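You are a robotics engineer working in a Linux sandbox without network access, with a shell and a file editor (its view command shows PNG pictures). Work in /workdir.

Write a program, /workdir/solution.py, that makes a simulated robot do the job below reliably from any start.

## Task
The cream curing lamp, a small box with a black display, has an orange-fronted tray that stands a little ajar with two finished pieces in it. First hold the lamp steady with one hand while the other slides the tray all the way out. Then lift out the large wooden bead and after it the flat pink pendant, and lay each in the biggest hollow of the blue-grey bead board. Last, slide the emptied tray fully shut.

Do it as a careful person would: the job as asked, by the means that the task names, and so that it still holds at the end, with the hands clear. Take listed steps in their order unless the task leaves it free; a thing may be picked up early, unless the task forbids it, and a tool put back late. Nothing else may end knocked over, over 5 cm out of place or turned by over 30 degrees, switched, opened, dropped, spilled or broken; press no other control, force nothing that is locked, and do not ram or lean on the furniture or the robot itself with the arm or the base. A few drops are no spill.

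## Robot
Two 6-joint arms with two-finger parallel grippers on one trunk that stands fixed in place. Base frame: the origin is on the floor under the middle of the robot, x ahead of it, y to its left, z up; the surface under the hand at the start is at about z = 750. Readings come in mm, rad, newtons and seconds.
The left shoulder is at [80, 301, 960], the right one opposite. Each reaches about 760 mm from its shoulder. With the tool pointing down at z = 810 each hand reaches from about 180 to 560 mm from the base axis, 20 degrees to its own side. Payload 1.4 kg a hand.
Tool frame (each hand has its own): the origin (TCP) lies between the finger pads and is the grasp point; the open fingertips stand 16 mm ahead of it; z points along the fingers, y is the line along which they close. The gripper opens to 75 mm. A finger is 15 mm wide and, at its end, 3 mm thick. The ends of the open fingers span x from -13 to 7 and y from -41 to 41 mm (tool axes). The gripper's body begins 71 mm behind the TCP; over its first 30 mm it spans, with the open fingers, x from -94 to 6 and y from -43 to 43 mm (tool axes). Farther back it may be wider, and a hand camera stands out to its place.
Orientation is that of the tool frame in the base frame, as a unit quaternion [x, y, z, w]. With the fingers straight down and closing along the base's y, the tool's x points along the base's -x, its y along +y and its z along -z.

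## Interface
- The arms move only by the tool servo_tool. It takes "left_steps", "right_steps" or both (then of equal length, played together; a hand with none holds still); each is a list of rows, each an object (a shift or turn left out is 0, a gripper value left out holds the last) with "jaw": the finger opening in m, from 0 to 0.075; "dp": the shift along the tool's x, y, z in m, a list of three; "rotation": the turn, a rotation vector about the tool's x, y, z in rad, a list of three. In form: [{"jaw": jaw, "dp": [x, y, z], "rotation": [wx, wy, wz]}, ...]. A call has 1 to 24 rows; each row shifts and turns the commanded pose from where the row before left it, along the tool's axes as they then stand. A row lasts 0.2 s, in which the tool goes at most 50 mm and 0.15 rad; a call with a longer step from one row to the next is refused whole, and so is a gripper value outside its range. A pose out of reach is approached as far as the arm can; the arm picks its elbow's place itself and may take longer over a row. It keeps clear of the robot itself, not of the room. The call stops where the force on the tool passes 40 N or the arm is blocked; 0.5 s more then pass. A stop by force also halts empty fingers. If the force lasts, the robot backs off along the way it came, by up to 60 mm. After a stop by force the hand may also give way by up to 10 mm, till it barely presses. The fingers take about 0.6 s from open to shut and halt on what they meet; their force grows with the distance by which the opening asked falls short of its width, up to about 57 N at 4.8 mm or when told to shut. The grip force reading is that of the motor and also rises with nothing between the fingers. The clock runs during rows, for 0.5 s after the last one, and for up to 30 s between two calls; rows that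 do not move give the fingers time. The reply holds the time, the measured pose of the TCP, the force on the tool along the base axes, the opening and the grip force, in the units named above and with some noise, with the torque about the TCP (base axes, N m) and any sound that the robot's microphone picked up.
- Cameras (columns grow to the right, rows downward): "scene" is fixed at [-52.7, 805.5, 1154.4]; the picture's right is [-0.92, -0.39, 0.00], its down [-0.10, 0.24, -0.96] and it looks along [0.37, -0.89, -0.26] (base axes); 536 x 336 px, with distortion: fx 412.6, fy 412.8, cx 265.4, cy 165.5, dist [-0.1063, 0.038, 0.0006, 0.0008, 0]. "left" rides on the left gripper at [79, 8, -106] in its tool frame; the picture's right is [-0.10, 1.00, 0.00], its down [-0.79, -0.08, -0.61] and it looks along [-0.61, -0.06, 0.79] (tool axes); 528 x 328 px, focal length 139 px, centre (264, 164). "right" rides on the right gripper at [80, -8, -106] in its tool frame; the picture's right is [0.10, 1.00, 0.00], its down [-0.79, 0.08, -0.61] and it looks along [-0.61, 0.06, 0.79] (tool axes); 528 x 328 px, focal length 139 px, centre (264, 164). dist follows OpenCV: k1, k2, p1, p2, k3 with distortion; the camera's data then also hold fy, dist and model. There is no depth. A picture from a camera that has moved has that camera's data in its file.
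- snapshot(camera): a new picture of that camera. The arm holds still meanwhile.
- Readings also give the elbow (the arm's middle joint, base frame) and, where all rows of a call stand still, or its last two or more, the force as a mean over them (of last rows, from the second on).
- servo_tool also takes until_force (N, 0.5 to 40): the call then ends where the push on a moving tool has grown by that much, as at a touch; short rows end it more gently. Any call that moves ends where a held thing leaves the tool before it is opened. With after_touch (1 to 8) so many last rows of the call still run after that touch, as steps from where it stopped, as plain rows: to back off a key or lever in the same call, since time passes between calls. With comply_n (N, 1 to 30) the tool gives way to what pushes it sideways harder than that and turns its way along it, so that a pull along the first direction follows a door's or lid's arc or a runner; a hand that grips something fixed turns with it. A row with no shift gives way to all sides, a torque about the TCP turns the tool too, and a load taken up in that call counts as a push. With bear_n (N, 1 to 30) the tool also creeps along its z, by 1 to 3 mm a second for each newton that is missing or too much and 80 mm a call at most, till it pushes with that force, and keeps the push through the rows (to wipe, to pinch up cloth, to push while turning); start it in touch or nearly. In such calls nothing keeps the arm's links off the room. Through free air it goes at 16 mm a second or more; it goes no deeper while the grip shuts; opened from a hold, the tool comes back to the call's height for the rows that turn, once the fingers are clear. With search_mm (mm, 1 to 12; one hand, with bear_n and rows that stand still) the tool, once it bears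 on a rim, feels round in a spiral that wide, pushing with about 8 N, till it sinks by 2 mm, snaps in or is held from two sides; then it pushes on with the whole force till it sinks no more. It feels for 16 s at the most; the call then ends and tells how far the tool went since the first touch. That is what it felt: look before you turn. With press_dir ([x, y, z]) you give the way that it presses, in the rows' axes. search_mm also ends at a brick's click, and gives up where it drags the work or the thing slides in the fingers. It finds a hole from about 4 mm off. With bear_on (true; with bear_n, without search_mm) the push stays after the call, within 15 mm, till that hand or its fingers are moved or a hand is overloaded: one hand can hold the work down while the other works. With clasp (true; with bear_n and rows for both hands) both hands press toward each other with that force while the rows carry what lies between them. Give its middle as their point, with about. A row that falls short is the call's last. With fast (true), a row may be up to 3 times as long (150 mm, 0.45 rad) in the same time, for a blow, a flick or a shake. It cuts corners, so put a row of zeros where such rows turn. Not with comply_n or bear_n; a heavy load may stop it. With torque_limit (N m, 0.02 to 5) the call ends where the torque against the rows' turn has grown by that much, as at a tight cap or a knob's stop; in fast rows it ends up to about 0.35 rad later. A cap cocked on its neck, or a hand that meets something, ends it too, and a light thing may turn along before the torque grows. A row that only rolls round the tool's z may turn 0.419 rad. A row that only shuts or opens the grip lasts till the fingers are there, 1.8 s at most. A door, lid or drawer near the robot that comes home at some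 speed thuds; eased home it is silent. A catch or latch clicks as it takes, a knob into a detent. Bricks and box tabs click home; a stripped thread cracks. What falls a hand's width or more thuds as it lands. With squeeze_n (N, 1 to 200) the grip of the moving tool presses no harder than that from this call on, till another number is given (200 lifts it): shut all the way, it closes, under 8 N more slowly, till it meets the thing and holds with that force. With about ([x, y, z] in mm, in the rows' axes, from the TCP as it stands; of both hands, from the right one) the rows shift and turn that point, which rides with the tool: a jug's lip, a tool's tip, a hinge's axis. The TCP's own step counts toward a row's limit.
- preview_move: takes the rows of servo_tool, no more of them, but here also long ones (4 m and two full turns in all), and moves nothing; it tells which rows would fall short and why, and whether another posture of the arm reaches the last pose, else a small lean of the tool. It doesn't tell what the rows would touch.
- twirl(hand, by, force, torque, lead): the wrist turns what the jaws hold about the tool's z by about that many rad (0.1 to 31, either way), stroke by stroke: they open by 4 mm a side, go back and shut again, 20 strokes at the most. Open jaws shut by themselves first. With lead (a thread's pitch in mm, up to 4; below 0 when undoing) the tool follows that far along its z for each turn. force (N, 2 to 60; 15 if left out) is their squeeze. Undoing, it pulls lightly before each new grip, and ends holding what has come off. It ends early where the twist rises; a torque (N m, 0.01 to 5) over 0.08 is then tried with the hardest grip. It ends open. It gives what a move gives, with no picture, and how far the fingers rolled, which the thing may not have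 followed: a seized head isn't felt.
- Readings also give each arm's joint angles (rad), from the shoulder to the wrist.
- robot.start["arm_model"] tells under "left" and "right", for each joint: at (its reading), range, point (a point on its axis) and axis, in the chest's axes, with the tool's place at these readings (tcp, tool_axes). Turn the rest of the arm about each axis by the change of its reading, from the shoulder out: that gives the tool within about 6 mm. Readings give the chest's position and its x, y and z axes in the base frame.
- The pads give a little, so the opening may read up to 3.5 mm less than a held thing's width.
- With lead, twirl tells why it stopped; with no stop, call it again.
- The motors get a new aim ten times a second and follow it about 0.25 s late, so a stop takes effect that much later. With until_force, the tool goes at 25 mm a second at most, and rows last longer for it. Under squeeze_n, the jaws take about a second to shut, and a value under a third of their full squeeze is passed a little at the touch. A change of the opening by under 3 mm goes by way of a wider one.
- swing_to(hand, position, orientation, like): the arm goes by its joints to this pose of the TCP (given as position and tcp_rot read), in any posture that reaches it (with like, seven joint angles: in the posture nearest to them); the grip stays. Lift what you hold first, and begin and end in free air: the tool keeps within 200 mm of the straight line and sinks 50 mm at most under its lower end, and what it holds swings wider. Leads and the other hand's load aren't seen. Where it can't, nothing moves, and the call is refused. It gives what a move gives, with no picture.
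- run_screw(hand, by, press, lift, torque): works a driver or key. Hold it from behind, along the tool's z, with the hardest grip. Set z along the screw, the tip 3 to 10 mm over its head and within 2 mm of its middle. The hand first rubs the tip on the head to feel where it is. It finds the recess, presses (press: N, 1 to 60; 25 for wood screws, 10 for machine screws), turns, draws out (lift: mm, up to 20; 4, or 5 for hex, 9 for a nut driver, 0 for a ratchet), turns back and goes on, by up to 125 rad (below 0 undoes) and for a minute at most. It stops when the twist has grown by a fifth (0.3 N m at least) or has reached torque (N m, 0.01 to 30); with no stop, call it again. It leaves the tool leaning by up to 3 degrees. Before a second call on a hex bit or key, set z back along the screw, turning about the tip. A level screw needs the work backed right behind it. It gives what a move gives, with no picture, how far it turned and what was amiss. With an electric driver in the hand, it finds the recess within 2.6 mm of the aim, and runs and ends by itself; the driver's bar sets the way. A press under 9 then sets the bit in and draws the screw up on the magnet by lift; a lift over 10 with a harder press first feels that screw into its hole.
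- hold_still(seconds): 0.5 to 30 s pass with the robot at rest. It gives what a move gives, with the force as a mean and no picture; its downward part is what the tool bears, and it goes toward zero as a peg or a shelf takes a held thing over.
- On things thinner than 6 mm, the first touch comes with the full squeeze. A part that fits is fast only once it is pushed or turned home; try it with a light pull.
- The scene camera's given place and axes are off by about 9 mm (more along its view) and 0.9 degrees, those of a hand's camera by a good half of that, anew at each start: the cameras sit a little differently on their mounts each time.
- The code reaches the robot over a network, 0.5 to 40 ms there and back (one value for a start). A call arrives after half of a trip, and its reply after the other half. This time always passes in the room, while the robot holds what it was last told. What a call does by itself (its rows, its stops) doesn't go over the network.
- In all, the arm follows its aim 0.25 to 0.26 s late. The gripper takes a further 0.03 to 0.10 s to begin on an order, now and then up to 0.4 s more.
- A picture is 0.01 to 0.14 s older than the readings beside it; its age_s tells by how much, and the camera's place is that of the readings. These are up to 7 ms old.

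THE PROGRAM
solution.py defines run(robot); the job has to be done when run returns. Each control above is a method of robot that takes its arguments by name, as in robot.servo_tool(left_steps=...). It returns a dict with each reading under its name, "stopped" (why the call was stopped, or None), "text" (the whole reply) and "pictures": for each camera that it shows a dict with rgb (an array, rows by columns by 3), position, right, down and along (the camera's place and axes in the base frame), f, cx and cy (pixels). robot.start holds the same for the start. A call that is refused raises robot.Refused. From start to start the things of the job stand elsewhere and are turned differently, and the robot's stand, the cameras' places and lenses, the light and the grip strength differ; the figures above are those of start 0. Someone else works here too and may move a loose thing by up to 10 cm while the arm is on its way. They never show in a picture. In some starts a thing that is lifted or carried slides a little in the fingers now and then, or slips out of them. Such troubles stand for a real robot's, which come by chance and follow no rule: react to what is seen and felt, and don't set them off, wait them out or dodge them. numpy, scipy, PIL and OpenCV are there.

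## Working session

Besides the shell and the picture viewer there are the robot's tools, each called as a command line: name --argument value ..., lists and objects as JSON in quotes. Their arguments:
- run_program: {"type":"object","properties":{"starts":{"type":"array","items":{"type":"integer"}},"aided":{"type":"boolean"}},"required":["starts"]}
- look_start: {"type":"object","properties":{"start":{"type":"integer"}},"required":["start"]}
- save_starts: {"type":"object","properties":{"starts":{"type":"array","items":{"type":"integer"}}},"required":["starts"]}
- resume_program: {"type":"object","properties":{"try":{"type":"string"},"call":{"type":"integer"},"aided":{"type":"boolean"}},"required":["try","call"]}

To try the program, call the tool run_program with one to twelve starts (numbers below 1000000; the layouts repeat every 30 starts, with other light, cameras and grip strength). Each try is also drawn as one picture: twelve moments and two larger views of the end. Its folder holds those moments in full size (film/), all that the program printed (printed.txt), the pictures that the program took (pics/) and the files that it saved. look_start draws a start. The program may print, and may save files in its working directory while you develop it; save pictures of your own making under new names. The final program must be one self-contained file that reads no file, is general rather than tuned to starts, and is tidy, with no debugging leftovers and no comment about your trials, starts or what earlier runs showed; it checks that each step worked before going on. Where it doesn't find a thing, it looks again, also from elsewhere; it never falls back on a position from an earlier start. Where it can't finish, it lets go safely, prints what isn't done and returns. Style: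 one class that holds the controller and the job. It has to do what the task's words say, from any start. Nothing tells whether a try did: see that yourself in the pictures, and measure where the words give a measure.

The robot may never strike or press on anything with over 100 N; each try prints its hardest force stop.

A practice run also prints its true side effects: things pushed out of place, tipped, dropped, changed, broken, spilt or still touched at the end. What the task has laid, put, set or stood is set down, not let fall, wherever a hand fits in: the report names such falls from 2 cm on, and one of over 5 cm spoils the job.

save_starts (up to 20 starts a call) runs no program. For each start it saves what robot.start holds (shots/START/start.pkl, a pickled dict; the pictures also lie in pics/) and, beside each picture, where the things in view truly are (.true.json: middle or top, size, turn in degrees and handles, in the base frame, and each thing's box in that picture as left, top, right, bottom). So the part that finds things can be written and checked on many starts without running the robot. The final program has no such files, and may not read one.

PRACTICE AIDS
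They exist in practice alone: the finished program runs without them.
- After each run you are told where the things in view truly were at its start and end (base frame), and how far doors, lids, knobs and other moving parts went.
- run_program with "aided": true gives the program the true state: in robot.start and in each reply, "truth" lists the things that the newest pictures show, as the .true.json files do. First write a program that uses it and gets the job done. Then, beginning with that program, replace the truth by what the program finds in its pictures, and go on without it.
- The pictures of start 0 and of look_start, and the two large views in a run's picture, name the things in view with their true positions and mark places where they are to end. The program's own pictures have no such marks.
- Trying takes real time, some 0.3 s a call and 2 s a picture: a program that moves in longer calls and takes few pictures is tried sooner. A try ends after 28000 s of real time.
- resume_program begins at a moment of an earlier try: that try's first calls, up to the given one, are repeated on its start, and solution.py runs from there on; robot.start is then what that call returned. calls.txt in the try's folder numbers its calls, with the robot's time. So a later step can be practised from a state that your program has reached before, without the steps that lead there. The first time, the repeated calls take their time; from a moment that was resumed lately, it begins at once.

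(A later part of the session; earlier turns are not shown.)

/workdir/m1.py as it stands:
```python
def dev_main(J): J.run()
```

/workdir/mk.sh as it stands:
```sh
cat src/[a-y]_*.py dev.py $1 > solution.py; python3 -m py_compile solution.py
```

run_program --starts '[300,301,302,303,304,305,306,307,308,309]'

```text
start 300: the program ran to its end; ended at 450 s after 264 calls; force stops 0; side effects: none; picture: runs/036_start300/film.png
truly, at the start (base frame, mm): uv resin lamp middle [414.0, 198.0, 790.0], turned -105.0 degrees; uv lamp tray middle [374.0, 209.0, 768.0], slid to 20.0 (shut 0.0, open 95.0); large wooden bead middle [379.0, 230.0, 771.0], turned -106.0 degrees; near bead board big well top [577.0, -124.0, 754.0], turned -109.0 degrees; resin pendant middle [375.0, 193.0, 766.0], turned -106.0 degrees; uv lamp start key middle [375.0, 167.0, 829.0], slid to -0.0 (shut 0.0, open 2.0); uv resin lamp plug middle [488.0, 317.0, 771.0], turned -94.0 degrees; uv resin lamp cord middle [481.0, 290.0, 763.0]; white triangle scoop middle [526.0, -6.0, 770.0], turned 97.0 degrees; resin pendant middle [563.0, 354.0, 752.0], turned -60.0 degrees; resin pendant middle [573.0, 389.0, 752.0], turned -85.0 degrees; metal bangle middle [575.0, 260.0, 753.0], turned -90.0 degrees; near bead board middle [535.0, -109.0, 757.0], turned -109.0 degrees; clear elastic spool middle [485.0, -196.0, 770.0], turned -110.0 degrees
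truly, at the end (base frame, mm): uv resin lamp middle [414.0, 198.0, 790.0], turned -105.0 degrees; uv lamp tray middle [305.0, 228.0, 768.0], slid to 90.9 (shut 0.0, open 95.0); large wooden bead middle [580.0, -107.0, 761.0], turned -160.0 degrees; near bead board big well top [577.0, -124.0, 754.0], turned -109.0 degrees; resin pendant middle [567.0, -157.0, 756.0], turned 162.0 degrees; uv lamp start key middle [375.0, 167.0, 829.0], slid to -0.0 (shut 0.0, open 2.0); uv resin lamp plug middle [488.0, 317.0, 771.0], turned -94.0 degrees; uv resin lamp cord middle [481.0, 290.0, 763.0]; lid middle [555.0, -550.0, 815.0], turned -90.0 degrees; resin pendant middle [563.0, 354.0, 752.0], turned -60.0 degrees; jar of blue pony beads middle [555.0, -475.0, 784.0], turned -90.0 degrees; resin pendant middle [573.0, 389.0, 752.0], turned -85.0 degrees; jar of lilac round beads middle [555.0, -550.0, 784.0], turned -90.0 degrees; clear elastic spool middle [485.0, -196.0, 770.0], turned -110.0 degrees; metal bangle middle [575.0, 260.0, 753.0], turned -90.0 degrees; hair claw jaw middle [576.0, -326.0, 767.0], turned to -0.0 degrees (shut 0.0, open 38.0)
truly, parts that move: uv lamp tray slides from 0 (shut) to 95 (open) mm: 20 at the start, 20 to 95 on the way, 90.9 at the end; uv lamp start key slides from 0 (shut) to 2 (open) mm: -0 at the start, -0 to -0 on the way, -0 at the end; dial turns from 0 (shut) to 355 (open) degrees: 0 at the start, 0 to 0 on the way, 0 at the end; hair claw jaw turns from 0 (shut) to 38 (open) degrees: -0 at the start, -0 to -0 on the way, -0 at the end; cleaner start key slides from 0 (shut) to 2 (open) mm: -0 at the start, -0 to -0 on the way, -0 at the end; cleaner lid turns from 0 (shut) to 102 (open) degrees: -0 at the start, -0 to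 -0 on the way, -0 at the end
Trouble: the pendant slipped out of the fingers.
Trouble: the fingers did not get down before the tray's front.
Trouble: the fingers did not get down before the tray's front.
Trouble: the fingers did not get down before the tray's front.
Trouble: the fingers did not get down before the tray's front.
Trouble: the fingers did not get down before the tray's front.
Trouble: the fingers did not get down before the tray's front.
Not done: shut the tray; see that the bead still lies in the big hollow; see that the pendant still lies in the big hollow.

start 301: the program ran to its end; ended at 349 s after 167 calls; force stops 0; side effects: none; picture: runs/036_start301/film.png
truly, at the start (base frame, mm): uv resin lamp middle [409.0, 104.0, 790.0], turned 88.0 degrees; uv lamp tray middle [451.0, 103.0, 768.0], slid to 20.0 (shut 0.0, open 95.0); large wooden bead middle [450.0, 81.0, 771.0], turned 88.0 degrees; near bead board big well top [441.0, -141.0, 754.0], turned 81.0 degrees; resin pendant middle [446.0, 118.0, 766.0], turned 88.0 degrees; uv lamp start key middle [440.0, 143.0, 829.0], slid to -0.0 (shut 0.0, open 2.0); uv resin lamp cord middle [306.0, 40.0, 778.0]; uv resin lamp plug middle [360.0, 6.0, 771.0], turned -90.0 degrees; metal bangle middle [525.0, 210.0, 753.0], turned -90.0 degrees; resin pendant middle [513.0, 304.0, 752.0], turned -60.0 degrees; resin pendant middle [523.0, 339.0, 752.0], turned -85.0 degrees; clear elastic spool middle [518.0, -54.0, 770.0], turned 81.0 degrees; cleaner start key middle [675.0, 208.0, 801.0], slid to -0.0 (shut 0.0, open 2.0); near bead board middle [485.0, -148.0, 757.0], turned 81.0 degrees; white triangle scoop middle [512.0, -248.0, 770.0], turned -73.0 degrees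; cleaner lid middle [759.0, 250.0, 858.0], turned to -0.0 degrees (shut 0.0, open 102.0)
truly, at the end (base frame, mm): uv resin lamp middle [409.0, 104.0, 790.0], turned 88.0 degrees; uv lamp tray middle [431.0, 103.0, 768.0], slid to -0.0 (shut 0.0, open 95.0); large wooden bead middle [443.0, -123.0, 761.0], turned 125.0 degrees; near bead board big well top [441.0, -142.0, 754.0], turned 81.0 degrees; resin pendant middle [430.0, -157.0, 756.0], turned 59.0 degrees; lid middle [505.0, -525.0, 815.0], turned -90.0 degrees; jar of blue pony beads middle [505.0, -525.0, 784.0], turned -90.0 degrees; lid middle [505.0, -600.0, 815.0], turned -90.0 degrees; hair claw jaw middle [526.0, -376.0, 767.0], turned to -0.0 degrees (shut 0.0, open 38.0); resin pendant middle [523.0, 339.0, 752.0], turned -85.0 degrees; uv lamp start key middle [440.0, 143.0, 829.0], slid to -0.0 (shut 0.0, open 2.0); resin pendant middle [513.0, 304.0, 752.0], turned -60.0 degrees; orange segment hair claw middle [527.0, -373.0, 757.0], turned -90.0 degrees; cotton drawstring pouch middle [535.0, -383.0, 752.0], its own corners [[474.0, -336.0, 756.0], [476.0, -434.0, 756.0], [587.0, -434.0, 750.0], [592.0, -345.0, 752.0]], 100% lying open; dial middle [510.0, 620.0, 798.0], turned to 0.0 degrees (shut 0.0, open 355.0); jar of lilac round beads middle [505.0, -600.0, 784.0], turned -90.0 degrees
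truly, parts that move: uv lamp tray slides from 0 (shut) to 95 (open) mm: 20 at the start, -0 to 95 on the way, -0 at the end; uv lamp start key slides from 0 (shut) to 2 (open) mm: -0 at the start, -0 to -0 on the way, -0 at the end; cleaner start key slides from 0 (shut) to 2 (open) mm: -0 at the start, -0 to -0 on the way, -0 at the end; cleaner lid turns from 0 (shut) to 102 (open) degrees: -0 at the start, -0 to -0 on the way, -0 at the end; dial turns from 0 (shut) to 355 (open) degrees: 0 at the start, 0 to 0 on the way, 0 at the end; hair claw jaw turns from 0 (shut) to 38 (open) degrees: -0 at the start, -0 to -0 on the way, -0 at the end
The job is done.

start 302: the program ran to its end; ended at 284 s after 144 calls; force stops 0; side effects: none; picture: runs/036_start302/film.png
truly, at the start (base frame, mm): uv resin lamp middle [336.0, 67.0, 790.0], turned -148.0 degrees; uv lamp tray middle [314.0, 102.0, 768.0], slid to 20.0 (shut 0.0, open 95.0); large wooden bead middle [332.0, 114.0, 771.0], turned -148.0 degrees; near bead board big well top [518.0, -226.0, 754.0], turned -162.0 degrees; resin pendant middle [304.0, 90.0, 766.0], turned -148.0 degrees; uv lamp start key middle [286.0, 71.0, 829.0], slid to -0.0 (shut 0.0, open 2.0); uv resin lamp plug middle [412.0, -35.0, 771.0], turned -79.0 degrees; uv resin lamp cord middle [417.0, -22.0, 775.0]; clear elastic spool middle [405.0, -196.0, 770.0], turned -163.0 degrees; near bead board middle [504.0, -183.0, 757.0], turned -162.0 degrees; metal bangle middle [575.0, 210.0, 753.0], turned -90.0 degrees; white triangle scoop middle [581.0, -114.0, 770.0], turned 44.0 degrees; resin pendant middle [563.0, 304.0, 752.0], turned -60.0 degrees; resin pendant middle [573.0, 339.0, 752.0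], turned -85.0 degrees
truly, at the end (base frame, mm): uv resin lamp middle [336.0, 67.0, 790.0], turned -148.0 degrees; uv lamp tray middle [324.0, 85.0, 768.0], slid to -0.0 (shut 0.0, open 95.0); large wooden bead middle [547.0, -216.0, 761.0], turned 177.0 degrees; near bead board big well top [518.0, -226.0, 754.0], turned -162.0 degrees; resin pendant middle [493.0, -233.0, 756.0], turned 113.0 degrees; clear elastic spool middle [405.0, -196.0, 770.0], turned -163.0 degrees; lid middle [555.0, -525.0, 815.0], turned -90.0 degrees; jar of blue pony beads middle [555.0, -525.0, 784.0], turned -90.0 degrees; lid middle [555.0, -600.0, 815.0], turned -90.0 degrees; hair claw jaw middle [576.0, -376.0, 767.0], turned to -0.0 degrees (shut 0.0, open 38.0); uv lamp start key middle [286.0, 71.0, 829.0], slid to -0.0 (shut 0.0, open 2.0); orange segment hair claw middle [577.0, -373.0, 757.0], turned -90.0 degrees; cotton drawstring pouch middle [585.0, -383.0, 752.0], its own corners [[524.0, -336.0, 756.0], [526.0, -434.0, 756.0], [637.0, -434.0, 750.0], [642.0, -345.0, 752.0]], 100% lying open; jar of lilac round beads middle [555.0, -600.0, 784.0], turned -90.0 degrees; near bead board middle [504.0, -183.0, 757.0], turned -162.0 degrees; dial middle [560.0, 620.0, 798.0], turned to 0.0 degrees (shut 0.0, open 355.0)
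truly, parts that move: uv lamp tray slides from 0 (shut) to 95 (open) mm: 20 at the start, -0 to 95 on the way, -0 at the end; uv lamp start key slides from 0 (shut) to 2 (open) mm: -0 at the start, -0 to -0 on the way, -0 at the end; dial turns from 0 (shut) to 355 (open) degrees: 0 at the start, 0 to 0 on the way, 0 at the end; hair claw jaw turns from 0 (shut) to 38 (open) degrees: -0 at the start, -0 to -0 on the way, -0 at the end; cleaner start key slides from 0 (shut) to 2 (open) mm: -0 at the start, -0 to -0 on the way, -0 at the end; cleaner lid turns from 0 (shut) to 102 (open) degrees: -0 at the start, -0 to -0 on the way, -0 at the end
Trouble: the pendant is no longer where it was.
The job is done.

start 303: the program ran to its end; ended at 277 s after 162 calls; force stops 0; side effects: none; picture: runs/036_start303/film.png
truly, at the start (base frame, mm): uv resin lamp middle [364.0, 181.0, 790.0], turned -177.0 degrees; uv lamp tray middle [362.0, 223.0, 768.0], slid to 20.0 (shut 0.0, open 95.0); large wooden bead middle [384.0, 223.0, 771.0], turned -178.0 degrees; near bead board big well top [557.0, -36.0, 754.0], turned -52.0 degrees; resin pendant middle [347.0, 217.0, 766.0], turned -178.0 degrees; uv lamp start key middle [322.0, 209.0, 829.0], slid to -0.0 (shut 0.0, open 2.0); white triangle scoop middle [431.0, -15.0, 770.0], turned 154.0 degrees; uv resin lamp cord middle [447.0, 113.0, 763.0]; resin pendant middle [563.0, 404.0, 752.0], turned -60.0 degrees; uv resin lamp plug middle [467.0, 134.0, 780.0], turned -95.0 degrees; resin pendant middle [573.0, 439.0, 752.0], turned -85.0 degrees; metal bangle middle [575.0, 310.0, 753.0], turned -90.0 degrees; near bead board middle [522.0, -63.0, 757.0], turned -52.0 degrees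; clear elastic spool middle [568.0, -152.0, 770.0], turned -53.0 degrees; dial middle [560.0, 720.0, 798.0], turned to 0.0 degrees (shut 0.0, open 355.0); finger ring middle [719.0, 534.0, 760.0], turned -50.0 degrees
truly, at the end (base frame, mm): uv resin lamp middle [364.0, 181.0, 790.0], turned -177.0 degrees; uv lamp tray middle [363.0, 203.0, 768.0], slid to -0.0 (shut 0.0, open 95.0); large wooden bead middle [543.0, -22.0, 761.0], turned 136.0 degrees; near bead board big well top [557.0, -36.0, 754.0], turned -52.0 degrees; resin pendant middle [572.0, -55.0, 756.0], turned -142.0 degrees; uv lamp start key middle [323.0, 209.0, 829.0], slid to -0.0 (shut 0.0, open 2.0); lid middle [555.0, -425.0, 815.0], turned -90.0 degrees; lid middle [555.0, -500.0, 815.0], turned -90.0 degrees; jar of blue pony beads middle [555.0, -425.0, 784.0], turned -90.0 degrees; jar of lilac round beads middle [555.0, -500.0, 784.0], turned -90.0 degrees; resin pendant middle [563.0, 404.0, 752.0], turned -60.0 degrees; resin pendant middle [573.0, 439.0, 752.0], turned -85.0 degrees; uv resin lamp plug middle [468.0, 133.0, 781.0], turned -97.0 degrees; metal bangle middle [575.0, 310.0, 753.0], turned -90.0 degrees; hair claw jaw middle [576.0, -276.0, 767.0], turned to -0.0 degrees (shut 0.0, open 38.0); orange segment hair claw middle [577.0, -273.0, 757.0], turned -90.0 degrees
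truly, parts that move: uv lamp tray slides from 0 (shut) to 95 (open) mm: 20 at the start, -0 to 95 on the way, -0 at the end; uv lamp start key slides from 0 (shut) to 2 (open) mm: -0 at the start, -0 to -0 on the way, -0 at the end; dial turns from 0 (shut) to 355 (open) degrees: 0 at the start, 0 to 0 on the way, 0 at the end; hair claw jaw turns from 0 (shut) to 38 (open) degrees: -0 at the start, -0 to -0 on the way, -0 at the end; tweezer arm turns from 0 (shut) to 8 (open) degrees: -0 at the start, -0 to -0 on the way, -0 at the end; cleaner start key slides from 0 (shut) to 2 (open) mm: -0 at the start, -0 to -0 on the way, -0 at the end
The job is done.

start 304: the program ran to its end; ended at 230 s after 121 calls; force stops 0; side effects: none; picture: runs/036_start304/film.png
truly, at the start (base frame, mm): uv resin lamp middle [346.0, -50.0, 790.0], turned -147.0 degrees; uv lamp tray middle [324.0, -14.0, 768.0], slid to 20.0 (shut 0.0, open 95.0); large wooden bead middle [342.0, -2.0, 771.0], turned -147.0 degrees; near bead board big well top [274.0, -318.0, 754.0], turned -2.0 degrees; resin pendant middle [314.0, -27.0, 766.0], turned -147.0 degrees; uv lamp start key middle [297.0, -46.0, 829.0], slid to -0.0 (shut 0.0, open 2.0); clear elastic spool middle [370.0, -385.0, 770.0], turned -3.0 degrees; near bead board middle [272.0, -363.0, 757.0], turned -2.0 degrees; white triangle scoop middle [176.0, -402.0, 770.0], turned -156.0 degrees; uv resin lamp cord middle [465.0, -81.0, 774.0]; metal bangle middle [555.0, -187.0, 753.0], turned -135.0 degrees; uv resin lamp plug middle [537.0, -84.0, 771.0], turned -136.0 degrees; cleaner start key middle [660.0, -295.0, 801.0], slid to -0.0 (shut 0.0, open 2.0); resin pendant middle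 [613.0, -112.0, 752.0], turned -105.0 degrees; resin pendant middle [645.0, -95.0, 752.0], turned -130.0 degrees; pouch drawstring middle [211.0, -611.0, 753.0]
truly, at the end (base frame, mm): uv resin lamp middle [347.0, -49.0, 790.0], turned -147.0 degrees; uv lamp tray middle [335.0, -31.0, 768.0], slid to -0.0 (shut 0.0, open 95.0); large wooden bead middle [292.0, -319.0, 761.0], turned 173.0 degrees; near bead board big well top [274.0, -318.0, 754.0], turned -2.0 degrees; resin pendant middle [251.0, -316.0, 756.0], turned 41.0 degrees; white triangle scoop middle [176.0, -402.0, 770.0], turned -156.0 degrees; near bead board middle [272.0, -363.0, 757.0], turned -2.0 degrees; clear elastic spool middle [370.0, -385.0, 770.0], turned -3.0 degrees; hair claw jaw middle [142.0, -602.0, 767.0], turned to -0.0 degrees (shut 0.0, open 38.0); pouch drawstring middle [211.0, -611.0, 753.0]; orange segment hair claw middle [144.0, -601.0, 757.0], turned -135.0 degrees; cotton drawstring pouch middle [143.0, -614.0, 752.0], its own corners [[133.0, -537.0, 756.0], [65.0, -608.0, 756.0], [144.0, -687.0, 750.0], [211.0, -627.0, 752.0]], 100% lying open; pouch drawstring middle [124.0, -684.0, 752.0]; lid middle [21.0, -693.0, 815.0], turned -135.0 degrees; long steel tweezers middle [530.0, -602.0, 780.0], turned 2.0 degrees; brown bead strand middle [177.0, -743.0, 760.0]
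truly, parts that move: uv lamp tray slides from 0 (shut) to 95 (open) mm: 20 at the start, -0 to 95 on the way, -0 at the end; uv lamp start key slides from 0 (shut) to 2 (open) mm: -0 at the start, -0 to -0 on the way, -0 at the end; cleaner start key slides from 0 (shut) to 2 (open) mm: -0 at the start, -0 to -0 on the way, -0 at the end; tweezer arm turns from 0 (shut) to 8 (open) degrees: -0 at the start, -0 to -0 on the way, -0 at the end; hair claw jaw turns from 0 (shut) to 38 (open) degrees: -0 at the start, -0 to -0 on the way, -0 at the end
The job is done.

start 305: the program ran to its end; ended at 134 s after 60 calls; force stops 0; side effects: none; picture: runs/036_start305/film.png
truly, at the start (base frame, mm): uv resin lamp middle [391.0, -95.0, 790.0], turned 119.0 degrees; uv lamp tray middle [424.0, -77.0, 768.0], slid to 15.5 (shut 0.0, open 95.0); large wooden bead middle [438.0, -94.0, 771.0], turned 116.0 degrees; near bead board big well top [236.0, -440.0, 754.0], turned 152.0 degrees; resin pendant middle [416.0, -65.0, 766.0], turned 119.0 degrees; uv lamp start key middle [398.0, -45.0, 829.0], slid to -0.0 (shut 0.0, open 2.0); clear elastic spool middle [180.0, -338.0, 770.0], turned 151.0 degrees; near bead board middle [257.0, -400.0, 757.0], turned 152.0 degrees; uv resin lamp cord middle [433.0, -113.0, 770.0]; white triangle scoop middle [361.0, -407.0, 770.0], turned -2.0 degrees; uv resin lamp plug middle [541.0, -81.0, 773.0], turned -114.0 degrees; metal bangle middle [555.0, -187.0, 753.0], turned -135.0 degrees; cleaner start key middle [660.0, -295.0, 801.0], slid to -0.0 (shut 0.0, open 2.0); resin pendant middle [613.0, -112.0, 752.0], turned -105.0 degrees
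truly, at the end (base frame, mm): uv resin lamp middle [392.0, -95.0, 790.0], turned 119.0 degrees; uv lamp tray middle [425.0, -76.0, 768.0], slid to 16.4 (shut 0.0, open 95.0); large wooden bead middle [439.0, -94.0, 771.0], turned 116.0 degrees; near bead board big well top [236.0, -440.0, 754.0], turned 152.0 degrees; resin pendant middle [417.0, -64.0, 766.0], turned 119.0 degrees; near bead board middle [257.0, -400.0, 757.0], turned 152.0 degrees; clear elastic spool middle [180.0, -338.0, 770.0], turned 151.0 degrees; white triangle scoop middle [361.0, -407.0, 770.0], turned -2.0 degrees; hair claw jaw middle [142.0, -602.0, 767.0], turned to -0.0 degrees (shut 0.0, open 38.0); pouch drawstring middle [211.0, -611.0, 753.0]; orange segment hair claw middle [144.0, -601.0, 757.0], turned -135.0 degrees; cotton drawstring pouch middle [143.0, -614.0, 752.0], its own corners [[133.0, -537.0, 756.0], [65.0, -608.0, 756.0], [144.0, -687.0, 750.0], [211.0, -627.0, 752.0]], 100% lying open; pouch drawstring middle [124.0, -684.0, 752.0]; lid middle [21.0, -693.0, 815.0], turned -135.0 degrees; brown bead strand middle [177.0, -743.0, 760.0]; long steel tweezers middle [530.0, -602.0, 780.0], turned 2.0 degrees
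truly, parts that move: uv lamp tray slides from 0 (shut) to 95 (open) mm: 15.5 at the start, 15.2 to 17 on the way, 16.4 at the end; uv lamp start key slides from 0 (shut) to 2 (open) mm: -0 at the start, -0 to -0 on the way, -0 at the end; cleaner start key slides from 0 (shut) to 2 (open) mm: -0 at the start, -0 to -0 on the way, -0 at the end; hair claw jaw turns from 0 (shut) to 38 (open) degrees: -0 at the start, -0 to -0 on the way, -0 at the end; tweezer arm turns from 0 (shut) to 8 (open) degrees: -0 at the start, -0 to -0 on the way, -0 at the end; cleaner lid turns from 0 (shut) to 102 (open) degrees: -0 at the start, -0 to -0 on the way, -0 at the end
Trouble: the tray does not slide.
Trouble: the tray does not slide.
Not done: slide the tray out; lay the bead in the big hollow; lay the pendant in the big hollow; shut the tray; see that the bead still lies in the big hollow; see that the pendant still lies in the big hollow.

start 306: the program ran to its end; ended at 259 s after 137 calls; force stops 0; side effects: none; picture: runs/036_start306/film.png
truly, at the start (base frame, mm): uv resin lamp middle [383.0, 171.0, 790.0], turned -4.0 degrees; uv lamp tray middle [380.0, 129.0, 768.0], slid to 20.0 (shut 0.0, open 95.0); large wooden bead middle [358.0, 131.0, 771.0], turned -4.0 degrees; near bead board big well top [443.0, -68.0, 754.0], turned 23.0 degrees; resin pendant middle [395.0, 133.0, 766.0], turned -4.0 degrees; uv lamp start key middle [420.0, 138.0, 829.0], slid to -0.0 (shut 0.0, open 2.0); uv resin lamp cord middle [346.0, 287.0, 769.0]; uv resin lamp plug middle [440.0, 320.0, 771.0], turned -90.0 degrees; white triangle scoop middle [391.0, -185.0, 770.0], turned -130.0 degrees; near bead board middle [461.0, -109.0, 757.0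], turned 23.0 degrees; metal bangle middle [525.0, 260.0, 753.0], turned -90.0 degrees; resin pendant middle [513.0, 355.0, 752.0], turned -60.0 degrees; resin pendant middle [523.0, 389.0, 752.0], turned -85.0 degrees; clear elastic spool middle [558.0, -87.0, 770.0], turned 23.0 degrees; hair claw jaw middle [526.0, -326.0, 767.0], turned to -0.0 degrees (shut 0.0, open 38.0); cleaner start key middle [675.0, 258.0, 801.0], slid to -0.0 (shut 0.0, open 2.0)
truly, at the end (base frame, mm): uv resin lamp middle [383.0, 171.0, 790.0], turned -5.0 degrees; uv lamp tray middle [381.0, 149.0, 768.0], slid to 0.0 (shut 0.0, open 95.0); large wooden bead middle [412.0, -82.0, 761.0], turned 26.0 degrees; near bead board big well top [443.0, -68.0, 754.0], turned 23.0 degrees; resin pendant middle [462.0, -58.0, 756.0], turned -2.0 degrees; uv resin lamp cord middle [346.0, 287.0, 769.0]; uv resin lamp plug middle [440.0, 320.0, 771.0], turned -90.0 degrees; lid middle [505.0, -475.0, 815.0], turned -90.0 degrees; lid middle [505.0, -550.0, 815.0], turned -90.0 degrees; jar of blue pony beads middle [505.0, -475.0, 784.0], turned -90.0 degrees; white triangle scoop middle [391.0, -185.0, 770.0], turned -130.0 degrees; jar of lilac round beads middle [505.0, -550.0, 784.0], turned -90.0 degrees; resin pendant middle [513.0, 355.0, 752.0], turned -60.0 degrees; resin pendant middle [523.0, 389.0, 752.0], turned -85.0 degrees; hair claw jaw middle [526.0, -326.0, 767.0], turned to -0.0 degrees (shut 0.0, open 38.0); uv lamp start key middle [421.0, 138.0, 829.0], slid to -0.0 (shut 0.0, open 2.0)
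truly, parts that move: uv lamp tray slides from 0 (shut) to 95 (open) mm: 20 at the start, -0 to 95 on the way, 0 at the end; uv lamp start key slides from 0 (shut) to 2 (open) mm: -0 at the start, -0 to -0 on the way, -0 at the end; hair claw jaw turns from 0 (shut) to 38 (open) degrees: -0 at the start, -0 to -0 on the way, -0 at the end; cleaner start key slides from 0 (shut) to 2 (open) mm: -0 at the start, -0 to -0 on the way, -0 at the end; dial turns from 0 (shut) to 355 (open) degrees: 0 at the start, 0 to 0 on the way, 0 at the end
The job is done.

start 307: the program ran to its end; ended at 410 s after 222 calls; force stops 0; side effects: none; picture: runs/036_start307/film.png
truly, at the start (base frame, mm): uv resin lamp middle [556.0, 127.0, 790.0], turned -127.0 degrees; uv lamp tray middle [522.0, 153.0, 768.0], slid to 20.0 (shut 0.0, open 95.0); large wooden bead middle [535.0, 170.0, 771.0], turned -127.0 degrees; near bead board big well top [614.0, -147.0, 754.0], turned -135.0 degrees; resin pendant middle [517.0, 138.0, 766.0], turned -127.0 degrees; uv lamp start key middle [508.0, 113.0, 829.0], slid to -0.0 (shut 0.0, open 2.0); hair claw jaw middle [425.0, -249.0, 767.0], turned to -0.0 degrees (shut 0.0, open 38.0); clear elastic spool middle [500.0, -173.0, 770.0], turned -135.0 degrees; orange segment hair claw middle [427.0, -247.0, 757.0], turned -135.0 degrees; cotton drawstring pouch middle [426.0, -260.0, 752.0], its own corners [[416.0, -184.0, 756.0], [348.0, -255.0, 756.0], [427.0, -333.0, 750.0], [494.0, -274.0, 752.0]], 100% lying open; lid middle [304.0, -339.0, 815.0], turned -135.0 degrees; jar of blue pony beads middle [304.0, -339.0, 784.0], turned -135.0 degrees; pouch drawstring middle [494.0, -257.0, 753.0];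 near bead board middle [582.0, -116.0, 757.0], turned -135.0 degrees; pouch drawstring middle [407.0, -331.0, 752.0]; lid middle [251.0, -392.0, 815.0], turned -135.0 degrees
truly, at the end (base frame, mm): uv resin lamp middle [556.0, 127.0, 790.0], turned -127.0 degrees; uv lamp tray middle [538.0, 141.0, 768.0], slid to -0.0 (shut 0.0, open 95.0); large wooden bead middle [590.0, -170.0, 761.0], turned 102.0 degrees; near bead board big well top [614.0, -147.0, 754.0], turned -135.0 degrees; resin pendant middle [629.0, -134.0, 756.0], turned -125.0 degrees; lid middle [251.0, -392.0, 815.0], turned -135.0 degrees; lid middle [304.0, -339.0, 815.0], turned -135.0 degrees; jar of lilac round beads middle [251.0, -392.0, 784.0], turned -135.0 degrees; jar of blue pony beads middle [304.0, -339.0, 784.0], turned -135.0 degrees; teaspoon middle [318.0, -410.0, 757.0], turned -131.0 degrees; kitchen scale middle [184.0, -559.0, 759.0], turned -135.0 degrees; kitchen scale tare button middle [84.0, -537.0, 769.0], slid to -0.0 (shut 0.0, open 2.0); pouch drawstring middle [407.0, -331.0, 752.0]; lid middle [368.0, -658.0, 815.0], turned -135.0 degrees; brown bead strand middle [460.0, -390.0, 760.0]; jade bead strand middle [431.0, -545.0, 760.0]
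truly, parts that move: uv lamp tray slides from 0 (shut) to 95 (open) mm: 20 at the start, -0 to 95 on the way, -0 at the end; uv lamp start key slides from 0 (shut) to 2 (open) mm: -0 at the start, -0 to -0 on the way, -0 at the end; hair claw jaw turns from 0 (shut) to 38 (open) degrees: -0 at the start, -0 to -0 on the way, -0 at the end; cleaner start key slides from 0 (shut) to 2 (open) mm: -0 at the start, -0 to -0 on the way, -0 at the end; tweezer arm turns from 0 (shut) to 8 (open) degrees: -0 at the start, -0 to -0 on the way, -0 at the end; kitchen scale tare button slides from 0 (shut) to 2 (open) mm: -0 at the start, -0 to -0 on the way, -0 at the end
Trouble: the fingers missed the pendant.
The job is done.

start 308: the program ran to its end; ended at 288 s after 147 calls; force stops 0; side effects: none; picture: runs/036_start308/film.png
truly, at the start (base frame, mm): uv resin lamp middle [358.0, 205.0, 794.0], turned 9.0 degrees; uv lamp tray middle [364.0, 165.0, 769.0], slid to 21.0 (shut 0.0, open 95.0); near bead board big well top [471.0, -116.0, 754.0], turned 95.0 degrees; resin pendant middle [381.0, 157.0, 766.0], turned 10.0 degrees; uv lamp start key middle [402.0, 179.0, 831.0], slid to -0.0 (shut 0.0, open 2.0); uv resin lamp cord middle [367.0, 282.0, 761.0]; uv resin lamp plug middle [440.0, 318.0, 771.0], turned -91.0 degrees; near bead board middle [516.0, -112.0, 757.0], turned 95.0 degrees; clear elastic spool middle [525.0, -13.0, 770.0], turned 95.0 degrees; metal bangle middle [525.0, 260.0, 753.0], turned -90.0 degrees; white triangle scoop middle [567.0, -202.0, 770.0], turned -59.0 degrees; resin pendant middle [513.0, 354.0, 752.0], turned -60.0 degrees; hair claw jaw middle [526.0, -326.0, 767.0], turned to -0.0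 degrees (shut 0.0, open 38.0); orange segment hair claw middle [527.0, -323.0, 757.0], turned -90.0 degrees; cotton drawstring pouch middle [535.0, -333.0, 752.0], its own corners [[474.0, -286.0, 756.0], [476.0, -384.0, 756.0], [587.0, -384.0, 750.0], [592.0, -295.0, 752.0]], 100% lying open; pouch drawstring middle [581.0, -283.0, 753.0]
truly, at the end (base frame, mm): uv resin lamp middle [357.0, 205.0, 793.0], turned 9.0 degrees; uv lamp tray middle [361.0, 185.0, 770.0], slid to 0.0 (shut 0.0, open 95.0); large wooden bead middle [472.0, -137.0, 761.0], turned 68.0 degrees; near bead board big well top [471.0, -116.0, 754.0], turned 95.0 degrees; resin pendant middle [471.0, -98.0, 756.0], turned -62.0 degrees; uv resin lamp cord middle [367.0, 283.0, 761.0]; uv resin lamp plug middle [440.0, 318.0, 771.0], turned -92.0 degrees; lid middle [505.0, -475.0, 815.0], turned -90.0 degrees; uv lamp start key middle [402.0, 180.0, 830.0], slid to -0.0 (shut 0.0, open 2.0); lid middle [505.0, -550.0, 815.0], turned -90.0 degrees; jar of blue pony beads middle [505.0, -475.0, 784.0], turned -90.0 degrees; resin pendant middle [513.0, 354.0, 752.0], turned -60.0 degrees; resin pendant middle [523.0, 389.0, 752.0], turned -85.0 degrees; jar of lilac round beads middle [505.0, -550.0, 784.0], turned -90.0 degrees; hair claw jaw middle [526.0, -326.0, 767.0], turned to -0.0 degrees (shut 0.0, open 38.0); orange segment hair claw middle [527.0, -323.0, 757.0], turned -90.0 degrees
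truly, parts that move: uv lamp tray slides from 0 (shut) to 95 (open) mm: 21 at the start, -0 to 95 on the way, 0 at the end; uv lamp start key slides from 0 (shut) to 2 (open) mm: -0 at the start, -0 to -0 on the way, -0 at the end; hair claw jaw turns from 0 (shut) to 38 (open) degrees: -0 at the start, -0 to -0 on the way, -0 at the end; cleaner start key slides from 0 (shut) to 2 (open) mm: -0 at the start, -0 to -0 on the way, -0 at the end; dial turns from 0 (shut) to 355 (open) degrees: 0 at the start, 0 to 0 on the way, 0 at the end; cleaner lid turns from 0 (shut) to 102 (open) degrees: -0 at the start, -0 to -0 on the way, -0 at the end
The job is done.

start 309: the program ran to its end; ended at 241 s after 128 calls; force stops 0; side effects: none; picture: runs/036_start309/film.png
truly, at the start (base frame, mm): uv resin lamp middle [294.0, 137.0, 790.0], turned -5.0 degrees; uv lamp tray middle [290.0, 95.0, 768.0], slid to 20.1 (shut 0.0, open 95.0); large wooden bead middle [268.0, 96.0, 771.0], turned -4.0 degrees; near bead board big well top [439.0, -104.0, 754.0], turned 14.0 degrees; resin pendant middle [306.0, 99.0, 766.0], turned -4.0 degrees; uv lamp start key middle [331.0, 103.0, 829.0], slid to -0.0 (shut 0.0, open 2.0); white triangle scoop middle [369.0, -211.0, 770.0], turned -140.0 degrees; near bead board middle [450.0, -147.0, 757.0], turned 14.0 degrees; uv resin lamp cord middle [324.0, 265.0, 761.0]; clear elastic spool middle [550.0, -141.0, 770.0], turned 14.0 degrees; hair claw jaw middle [526.0, -326.0, 767.0], turned to -0.0 degrees (shut 0.0, open 38.0); uv resin lamp plug middle [434.0, 316.0, 771.0], turned -91.0 degrees; orange segment hair claw middle [527.0, -323.0, 757.0], turned -90.0 degrees; cotton drawstring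 pouch middle [535.0, -333.0, 752.0], its own corners [[474.0, -286.0, 756.0], [476.0, -384.0, 756.0], [587.0, -384.0, 750.0], [592.0, -295.0, 752.0]], 100% lying open; metal bangle middle [525.0, 260.0, 753.0], turned -90.0 degrees; lid middle [505.0, -475.0, 815.0], turned -90.0 degrees
truly, at the end (base frame, mm): uv resin lamp middle [294.0, 137.0, 790.0], turned -5.0 degrees; uv lamp tray middle [292.0, 115.0, 768.0], slid to -0.0 (shut 0.0, open 95.0); large wooden bead middle [409.0, -112.0, 761.0], turned -67.0 degrees; near bead board big well top [439.0, -104.0, 754.0], turned 14.0 degrees; resin pendant middle [470.0, -95.0, 756.0], turned -51.0 degrees; uv resin lamp cord middle [324.0, 265.0, 761.0]; uv resin lamp plug middle [434.0, 316.0, 771.0], turned -91.0 degrees; lid middle [505.0, -475.0, 815.0], turned -90.0 degrees; white triangle scoop middle [369.0, -211.0, 770.0], turned -140.0 degrees; lid middle [505.0, -550.0, 815.0], turned -90.0 degrees; jar of blue pony beads middle [505.0, -475.0, 784.0], turned -90.0 degrees; jar of lilac round beads middle [505.0, -550.0, 784.0], turned -90.0 degrees; resin pendant middle [513.0, 354.0, 752.0], turned -60.0 degrees; uv lamp start key middle [331.0, 103.0, 829.0], slid to -0.0 (shut 0.0, open 2.0); resin pendant middle [523.0, 389.0, 752.0], turned -85.0 degrees; hair claw jaw middle [526.0, -326.0, 767.0], turned to -0.0 degrees (shut 0.0, open 38.0)
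truly, parts that move: uv lamp tray slides from 0 (shut) to 95 (open) mm: 20.1 at the start, -0 to 95 on the way, -0 at the end; uv lamp start key slides from 0 (shut) to 2 (open) mm: -0 at the start, -0 to -0 on the way, -0 at the end; hair claw jaw turns from 0 (shut) to 38 (open) degrees: -0 at the start, -0 to -0 on the way, -0 at the end; dial turns from 0 (shut) to 355 (open) degrees: 0 at the start, 0 to 0 on the way, 0 at the end; cleaner start key slides from 0 (shut) to 2 (open) mm: -0 at the start, -0 to -0 on the way, -0 at the end; tweezer arm turns from 0 (shut) to 8 (open) degrees: -0 at the start, -0 to -0 on the way, -0 at the end
The job is done.
```

View /workdir/runs/036_start300/film.png

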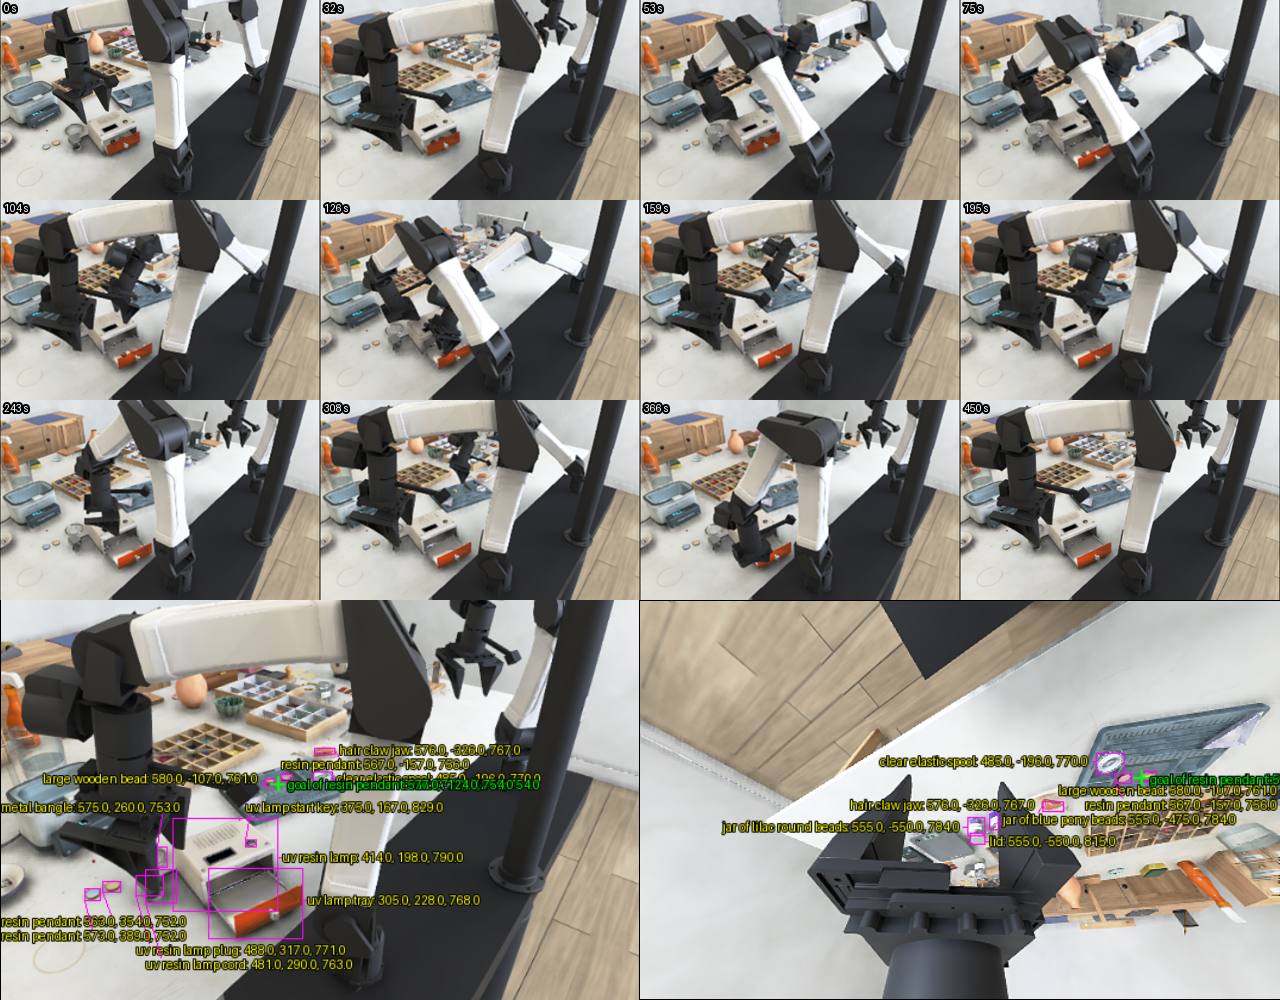

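```bash
cd /workdir && ls runs/036_start300 runs/036_start300/pics | head -100; tail -110 runs/036_start300/calls.txt | cut -c1-200
```

```text
runs/036_start300:
calls.txt
film
film.png
pics
printed.txt
solution.py

runs/036_start300/pics:
000_left.json
000_left.png
000_right.json
000_right.png
000_scene.json
000_scene.png
007_right.json
007_right.png
012_right.json
012_right.png
016_right.json
016_right.png
021_left.json
021_left.png
024_left.json
024_left.png
026_left.json
026_left.png
035_right.json
035_right.png
039_right.json
039_right.png
057_left.json
057_left.png
060_left.json
060_left.png
066_right.json
066_right.png
069_left.json
069_left.png
075_right.json
075_right.png
078_right.json
078_right.png
099_right.json
099_right.png
102_right.json
102_right.png
115_right.json
115_right.png
120_left.json
120_left.png
126_right.json
126_right.png
128_left.json
128_left.png
134_right.json
134_right.png
137_right.json
137_right.png
156_left.json
156_left.png
161_right.json
161_right.png
164_left.json
164_left.png
174_right.json
174_right.png
178_right.json
178_right.png
195_right.json
195_right.png
199_right.json
199_right.png
211_right.json
211_right.png
215_left.json
215_left.png
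217_left.json
217_left.png
230_left.json
230_left.png
232_left.json
232_left.png
245_left.json
245_left.png
247_left.json
247_left.png
260_left.json
260_left.png
262_left.json
262_left.png
275_left.json
275_left.png
277_left.json
277_left.png
290_left.json
290_left.png
292_left.json
292_left.png
155 285.8 s servo_tool
156 287.7 s servo_tool
157 289.2 s servo_tool
158 291.4 s servo_tool
159 293.5 s servo_tool
160 298.1 s servo_tool
161 302.2 s servo_tool
162 304.2 s hold_still
163 304.2 s snapshot
164 306.1 s servo_tool
165 308.1 s hold_still
166 308.1 s snapshot
167 309.8 s servo_tool
168 310.5 s servo_tool
169 311.3 s servo_tool
170 312.6 s servo_tool
171 314.9 s servo_tool
172 315.7 s servo_tool
173 316.4 s servo_tool
174 317.8 s servo_tool
175 320.1 s servo_tool
176 321.6 s servo_tool
177 323.6 s hold_still
178 323.6 s snapshot
179 328.7 s servo_tool
180 331.8 s servo_tool
181 331.8 s snapshot
182 335.5 s servo_tool
183 335.5 s snapshot
184 336.8 s servo_tool
185 338.3 s servo_tool
186 339.3 s servo_tool
187 340.0 s servo_tool
188 340.8 s servo_tool
189 341.5 s servo_tool
190 342.2 s servo_tool
191 344.4 s servo_tool
192 346.4 s hold_still
193 348.5 s servo_tool
194 351.2 s servo_tool
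195 351.3 s snapshot
196 354.9 s servo_tool
197 354.9 s snapshot
198 356.2 s servo_tool
199 357.9 s servo_tool
200 358.9 s servo_tool
201 359.6 s servo_tool
202 360.4 s servo_tool
203 361.1 s servo_tool
204 361.8 s servo_tool
205 364.0 s servo_tool
206 366.0 s hold_still
207 368.1 s servo_tool
208 370.9 s servo_tool
209 370.9 s snapshot
210 374.9 s servo_tool
211 374.9 s snapshot
212 376.2 s servo_tool
213 377.8 s servo_tool
214 378.7 s servo_tool
215 379.4 s servo_tool
216 380.2 s servo_tool
217 380.9 s servo_tool
218 381.6 s servo_tool
219 383.8 s servo_tool
220 385.8 s hold_still
221 387.9 s servo_tool
222 390.7 s servo_tool
223 390.7 s snapshot
224 394.3 s servo_tool
225 394.3 s snapshot
226 395.6 s servo_tool
227 397.4 s servo_tool
228 398.3 s servo_tool
229 399.1 s servo_tool
230 399.8 s servo_tool
231 400.6 s servo_tool
232 401.4 s servo_tool
233 403.3 s servo_tool
234 405.3 s hold_still
235 407.4 s servo_tool
236 410.2 s servo_tool
237 410.2 s snapshot
238 413.9 s servo_tool
239 413.9 s snapshot
240 415.2 s servo_tool
241 416.7 s servo_tool
242 417.7 s servo_tool
243 418.4 s servo_tool
244 419.1 s servo_tool
245 420.0 s servo_tool
246 420.7 s servo_tool
247 422.9 s servo_tool
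248 424.9 s hold_still
249 427.0 s servo_tool
250 429.8 s servo_tool
251 429.8 s snapshot
252 433.4 s servo_tool
253 433.4 s snapshot
254 434.7 s servo_tool
255 436.2 s servo_tool
256 437.2 s servo_tool
257 438.1 s servo_tool
258 439.1 s servo_tool
259 439.8 s servo_tool
260 440.5 s servo_tool
261 442.7 s servo_tool
262 444.7 s hold_still
263 446.8 s servo_tool
264 450.4 s servo_tool
```

```bash
cd /workdir && sh mk.sh m1.py && python3 - <<'EOF'
import cv2,numpy as np
p='/workdir/runs/036_start300/pics/'
ims=[cv2.resize(cv2.imread(p+f+'.png'),None,fx=1.5,fy=1.5) for f in ('215_left','217_left','232_left','247_left')]
cv2.imwrite('/tmp/a.png',np.vstack([np.hstack(ims[:2]),np.hstack(ims[2:])]))
EOF
grep -c DevJob solution.py
```

```text
2
```

View /tmp/a.png

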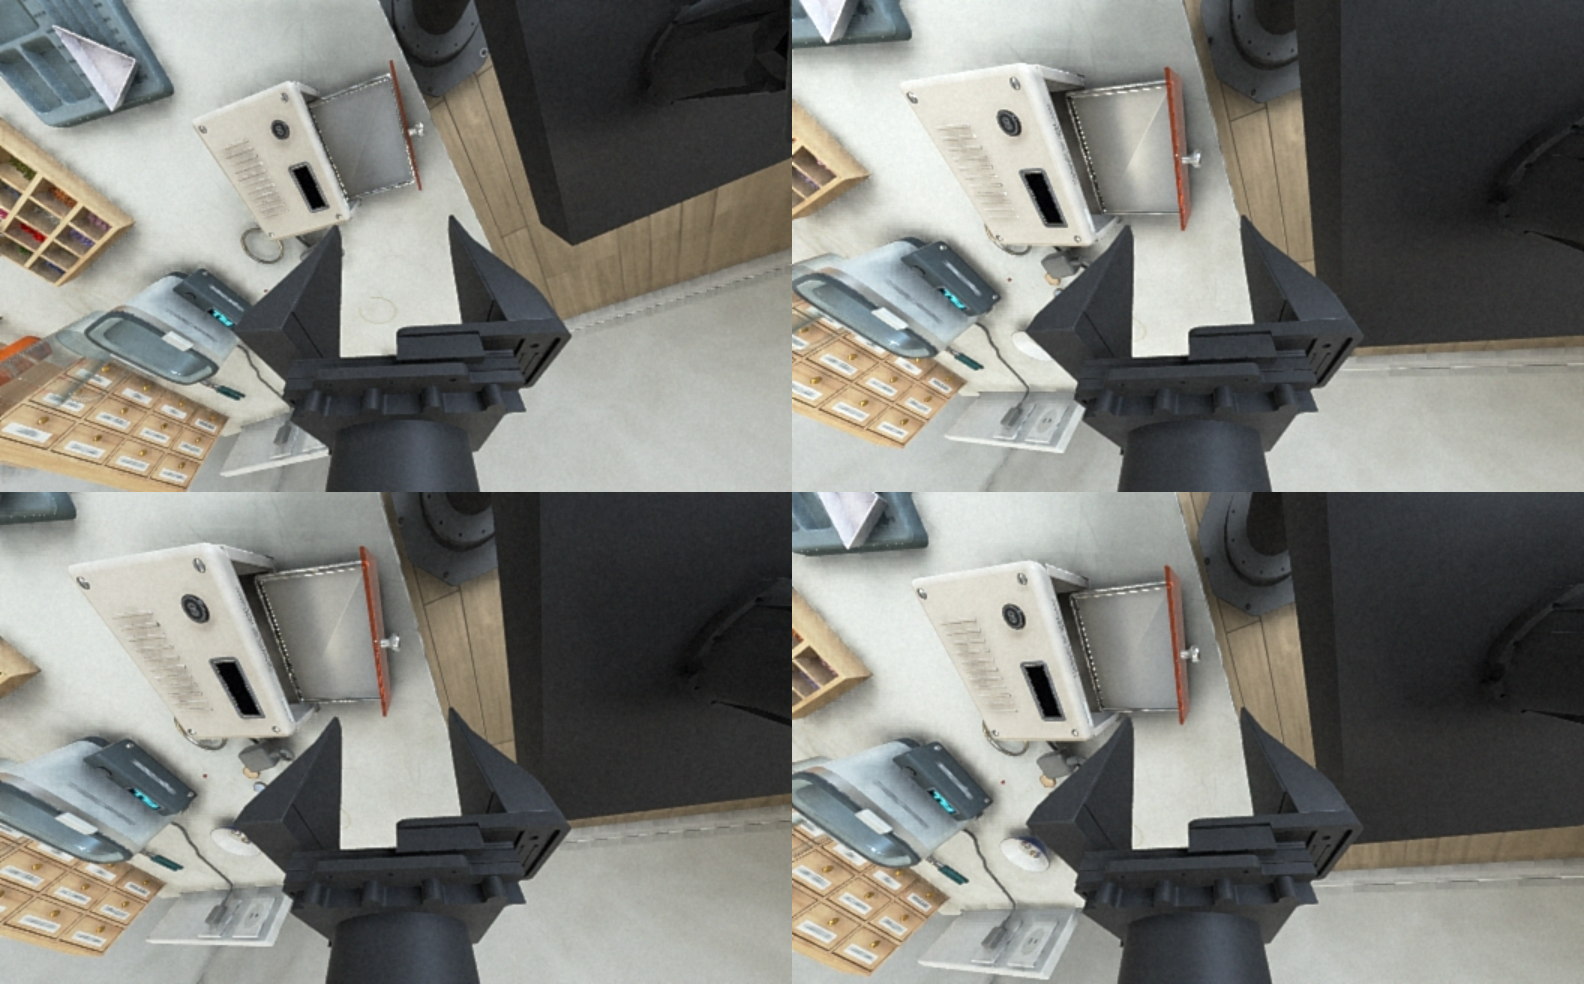

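run_program --starts '[300]' --aided true

```text
start 300: the program ran to its end; ended at 348 s after 180 calls; force stops 0; side effects: none; picture: runs/037_start300/film.png
truly, at the start (base frame, mm): uv resin lamp middle [414.0, 198.0, 790.0], turned -105.0 degrees; uv lamp tray middle [374.0, 209.0, 768.0], slid to 20.0 (shut 0.0, open 95.0); large wooden bead middle [379.0, 230.0, 771.0], turned -106.0 degrees; near bead board big well top [577.0, -124.0, 754.0], turned -109.0 degrees; resin pendant middle [375.0, 193.0, 766.0], turned -106.0 degrees; uv lamp start key middle [375.0, 167.0, 829.0], slid to -0.0 (shut 0.0, open 2.0); uv resin lamp plug middle [488.0, 317.0, 771.0], turned -94.0 degrees; uv resin lamp cord middle [481.0, 290.0, 763.0]; white triangle scoop middle [526.0, -6.0, 770.0], turned 97.0 degrees; resin pendant middle [563.0, 354.0, 752.0], turned -60.0 degrees; resin pendant middle [573.0, 389.0, 752.0], turned -85.0 degrees; metal bangle middle [575.0, 260.0, 753.0], turned -90.0 degrees; near bead board middle [535.0, -109.0, 757.0], turned -109.0 degrees; clear elastic spool middle [485.0, -196.0, 770.0], turned -110.0 degrees
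truly, at the end (base frame, mm): uv resin lamp middle [414.0, 198.0, 790.0], turned -105.0 degrees; uv lamp tray middle [393.0, 204.0, 768.0], slid to -0.0 (shut 0.0, open 95.0); large wooden bead middle [581.0, -106.0, 761.0], turned -161.0 degrees; near bead board big well top [577.0, -124.0, 754.0], turned -109.0 degrees; resin pendant middle [577.0, -141.0, 756.0], turned -98.0 degrees; uv lamp start key middle [375.0, 167.0, 829.0], slid to -0.0 (shut 0.0, open 2.0); uv resin lamp plug middle [488.0, 317.0, 771.0], turned -94.0 degrees; uv resin lamp cord middle [481.0, 290.0, 763.0]; lid middle [555.0, -550.0, 815.0], turned -90.0 degrees; resin pendant middle [563.0, 354.0, 752.0], turned -60.0 degrees; jar of blue pony beads middle [555.0, -475.0, 784.0], turned -90.0 degrees; resin pendant middle [573.0, 389.0, 752.0], turned -85.0 degrees; jar of lilac round beads middle [555.0, -550.0, 784.0], turned -90.0 degrees; clear elastic spool middle [485.0, -196.0, 770.0], turned -110.0 degrees; hair claw jaw middle [576.0, -326.0, 767.0], turned to -0.0 degrees (shut 0.0, open 38.0); metal bangle middle [575.0, 260.0, 753.0], turned -90.0 degrees
truly, parts that move: uv lamp tray slides from 0 (shut) to 95 (open) mm: 20 at the start, -0 to 95 on the way, -0 at the end; uv lamp start key slides from 0 (shut) to 2 (open) mm: -0 at the start, -0 to -0 on the way, -0 at the end; dial turns from 0 (shut) to 355 (open) degrees: 0 at the start, 0 to 0 on the way, 0 at the end; hair claw jaw turns from 0 (shut) to 38 (open) degrees: -0 at the start, -0 to -0 on the way, -0 at the end; cleaner start key slides from 0 (shut) to 2 (open) mm: -0 at the start, -0 to -0 on the way, -0 at the end; cleaner lid turns from 0 (shut) to 102 (open) degrees: -0 at the start, -0 to -0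 on the way, -0 at the end; tweezer arm turns from 0 (shut) to 8 (open) degrees: -0 at the start, -0 to -0 on the way, -0 at the end
The job is done.
```

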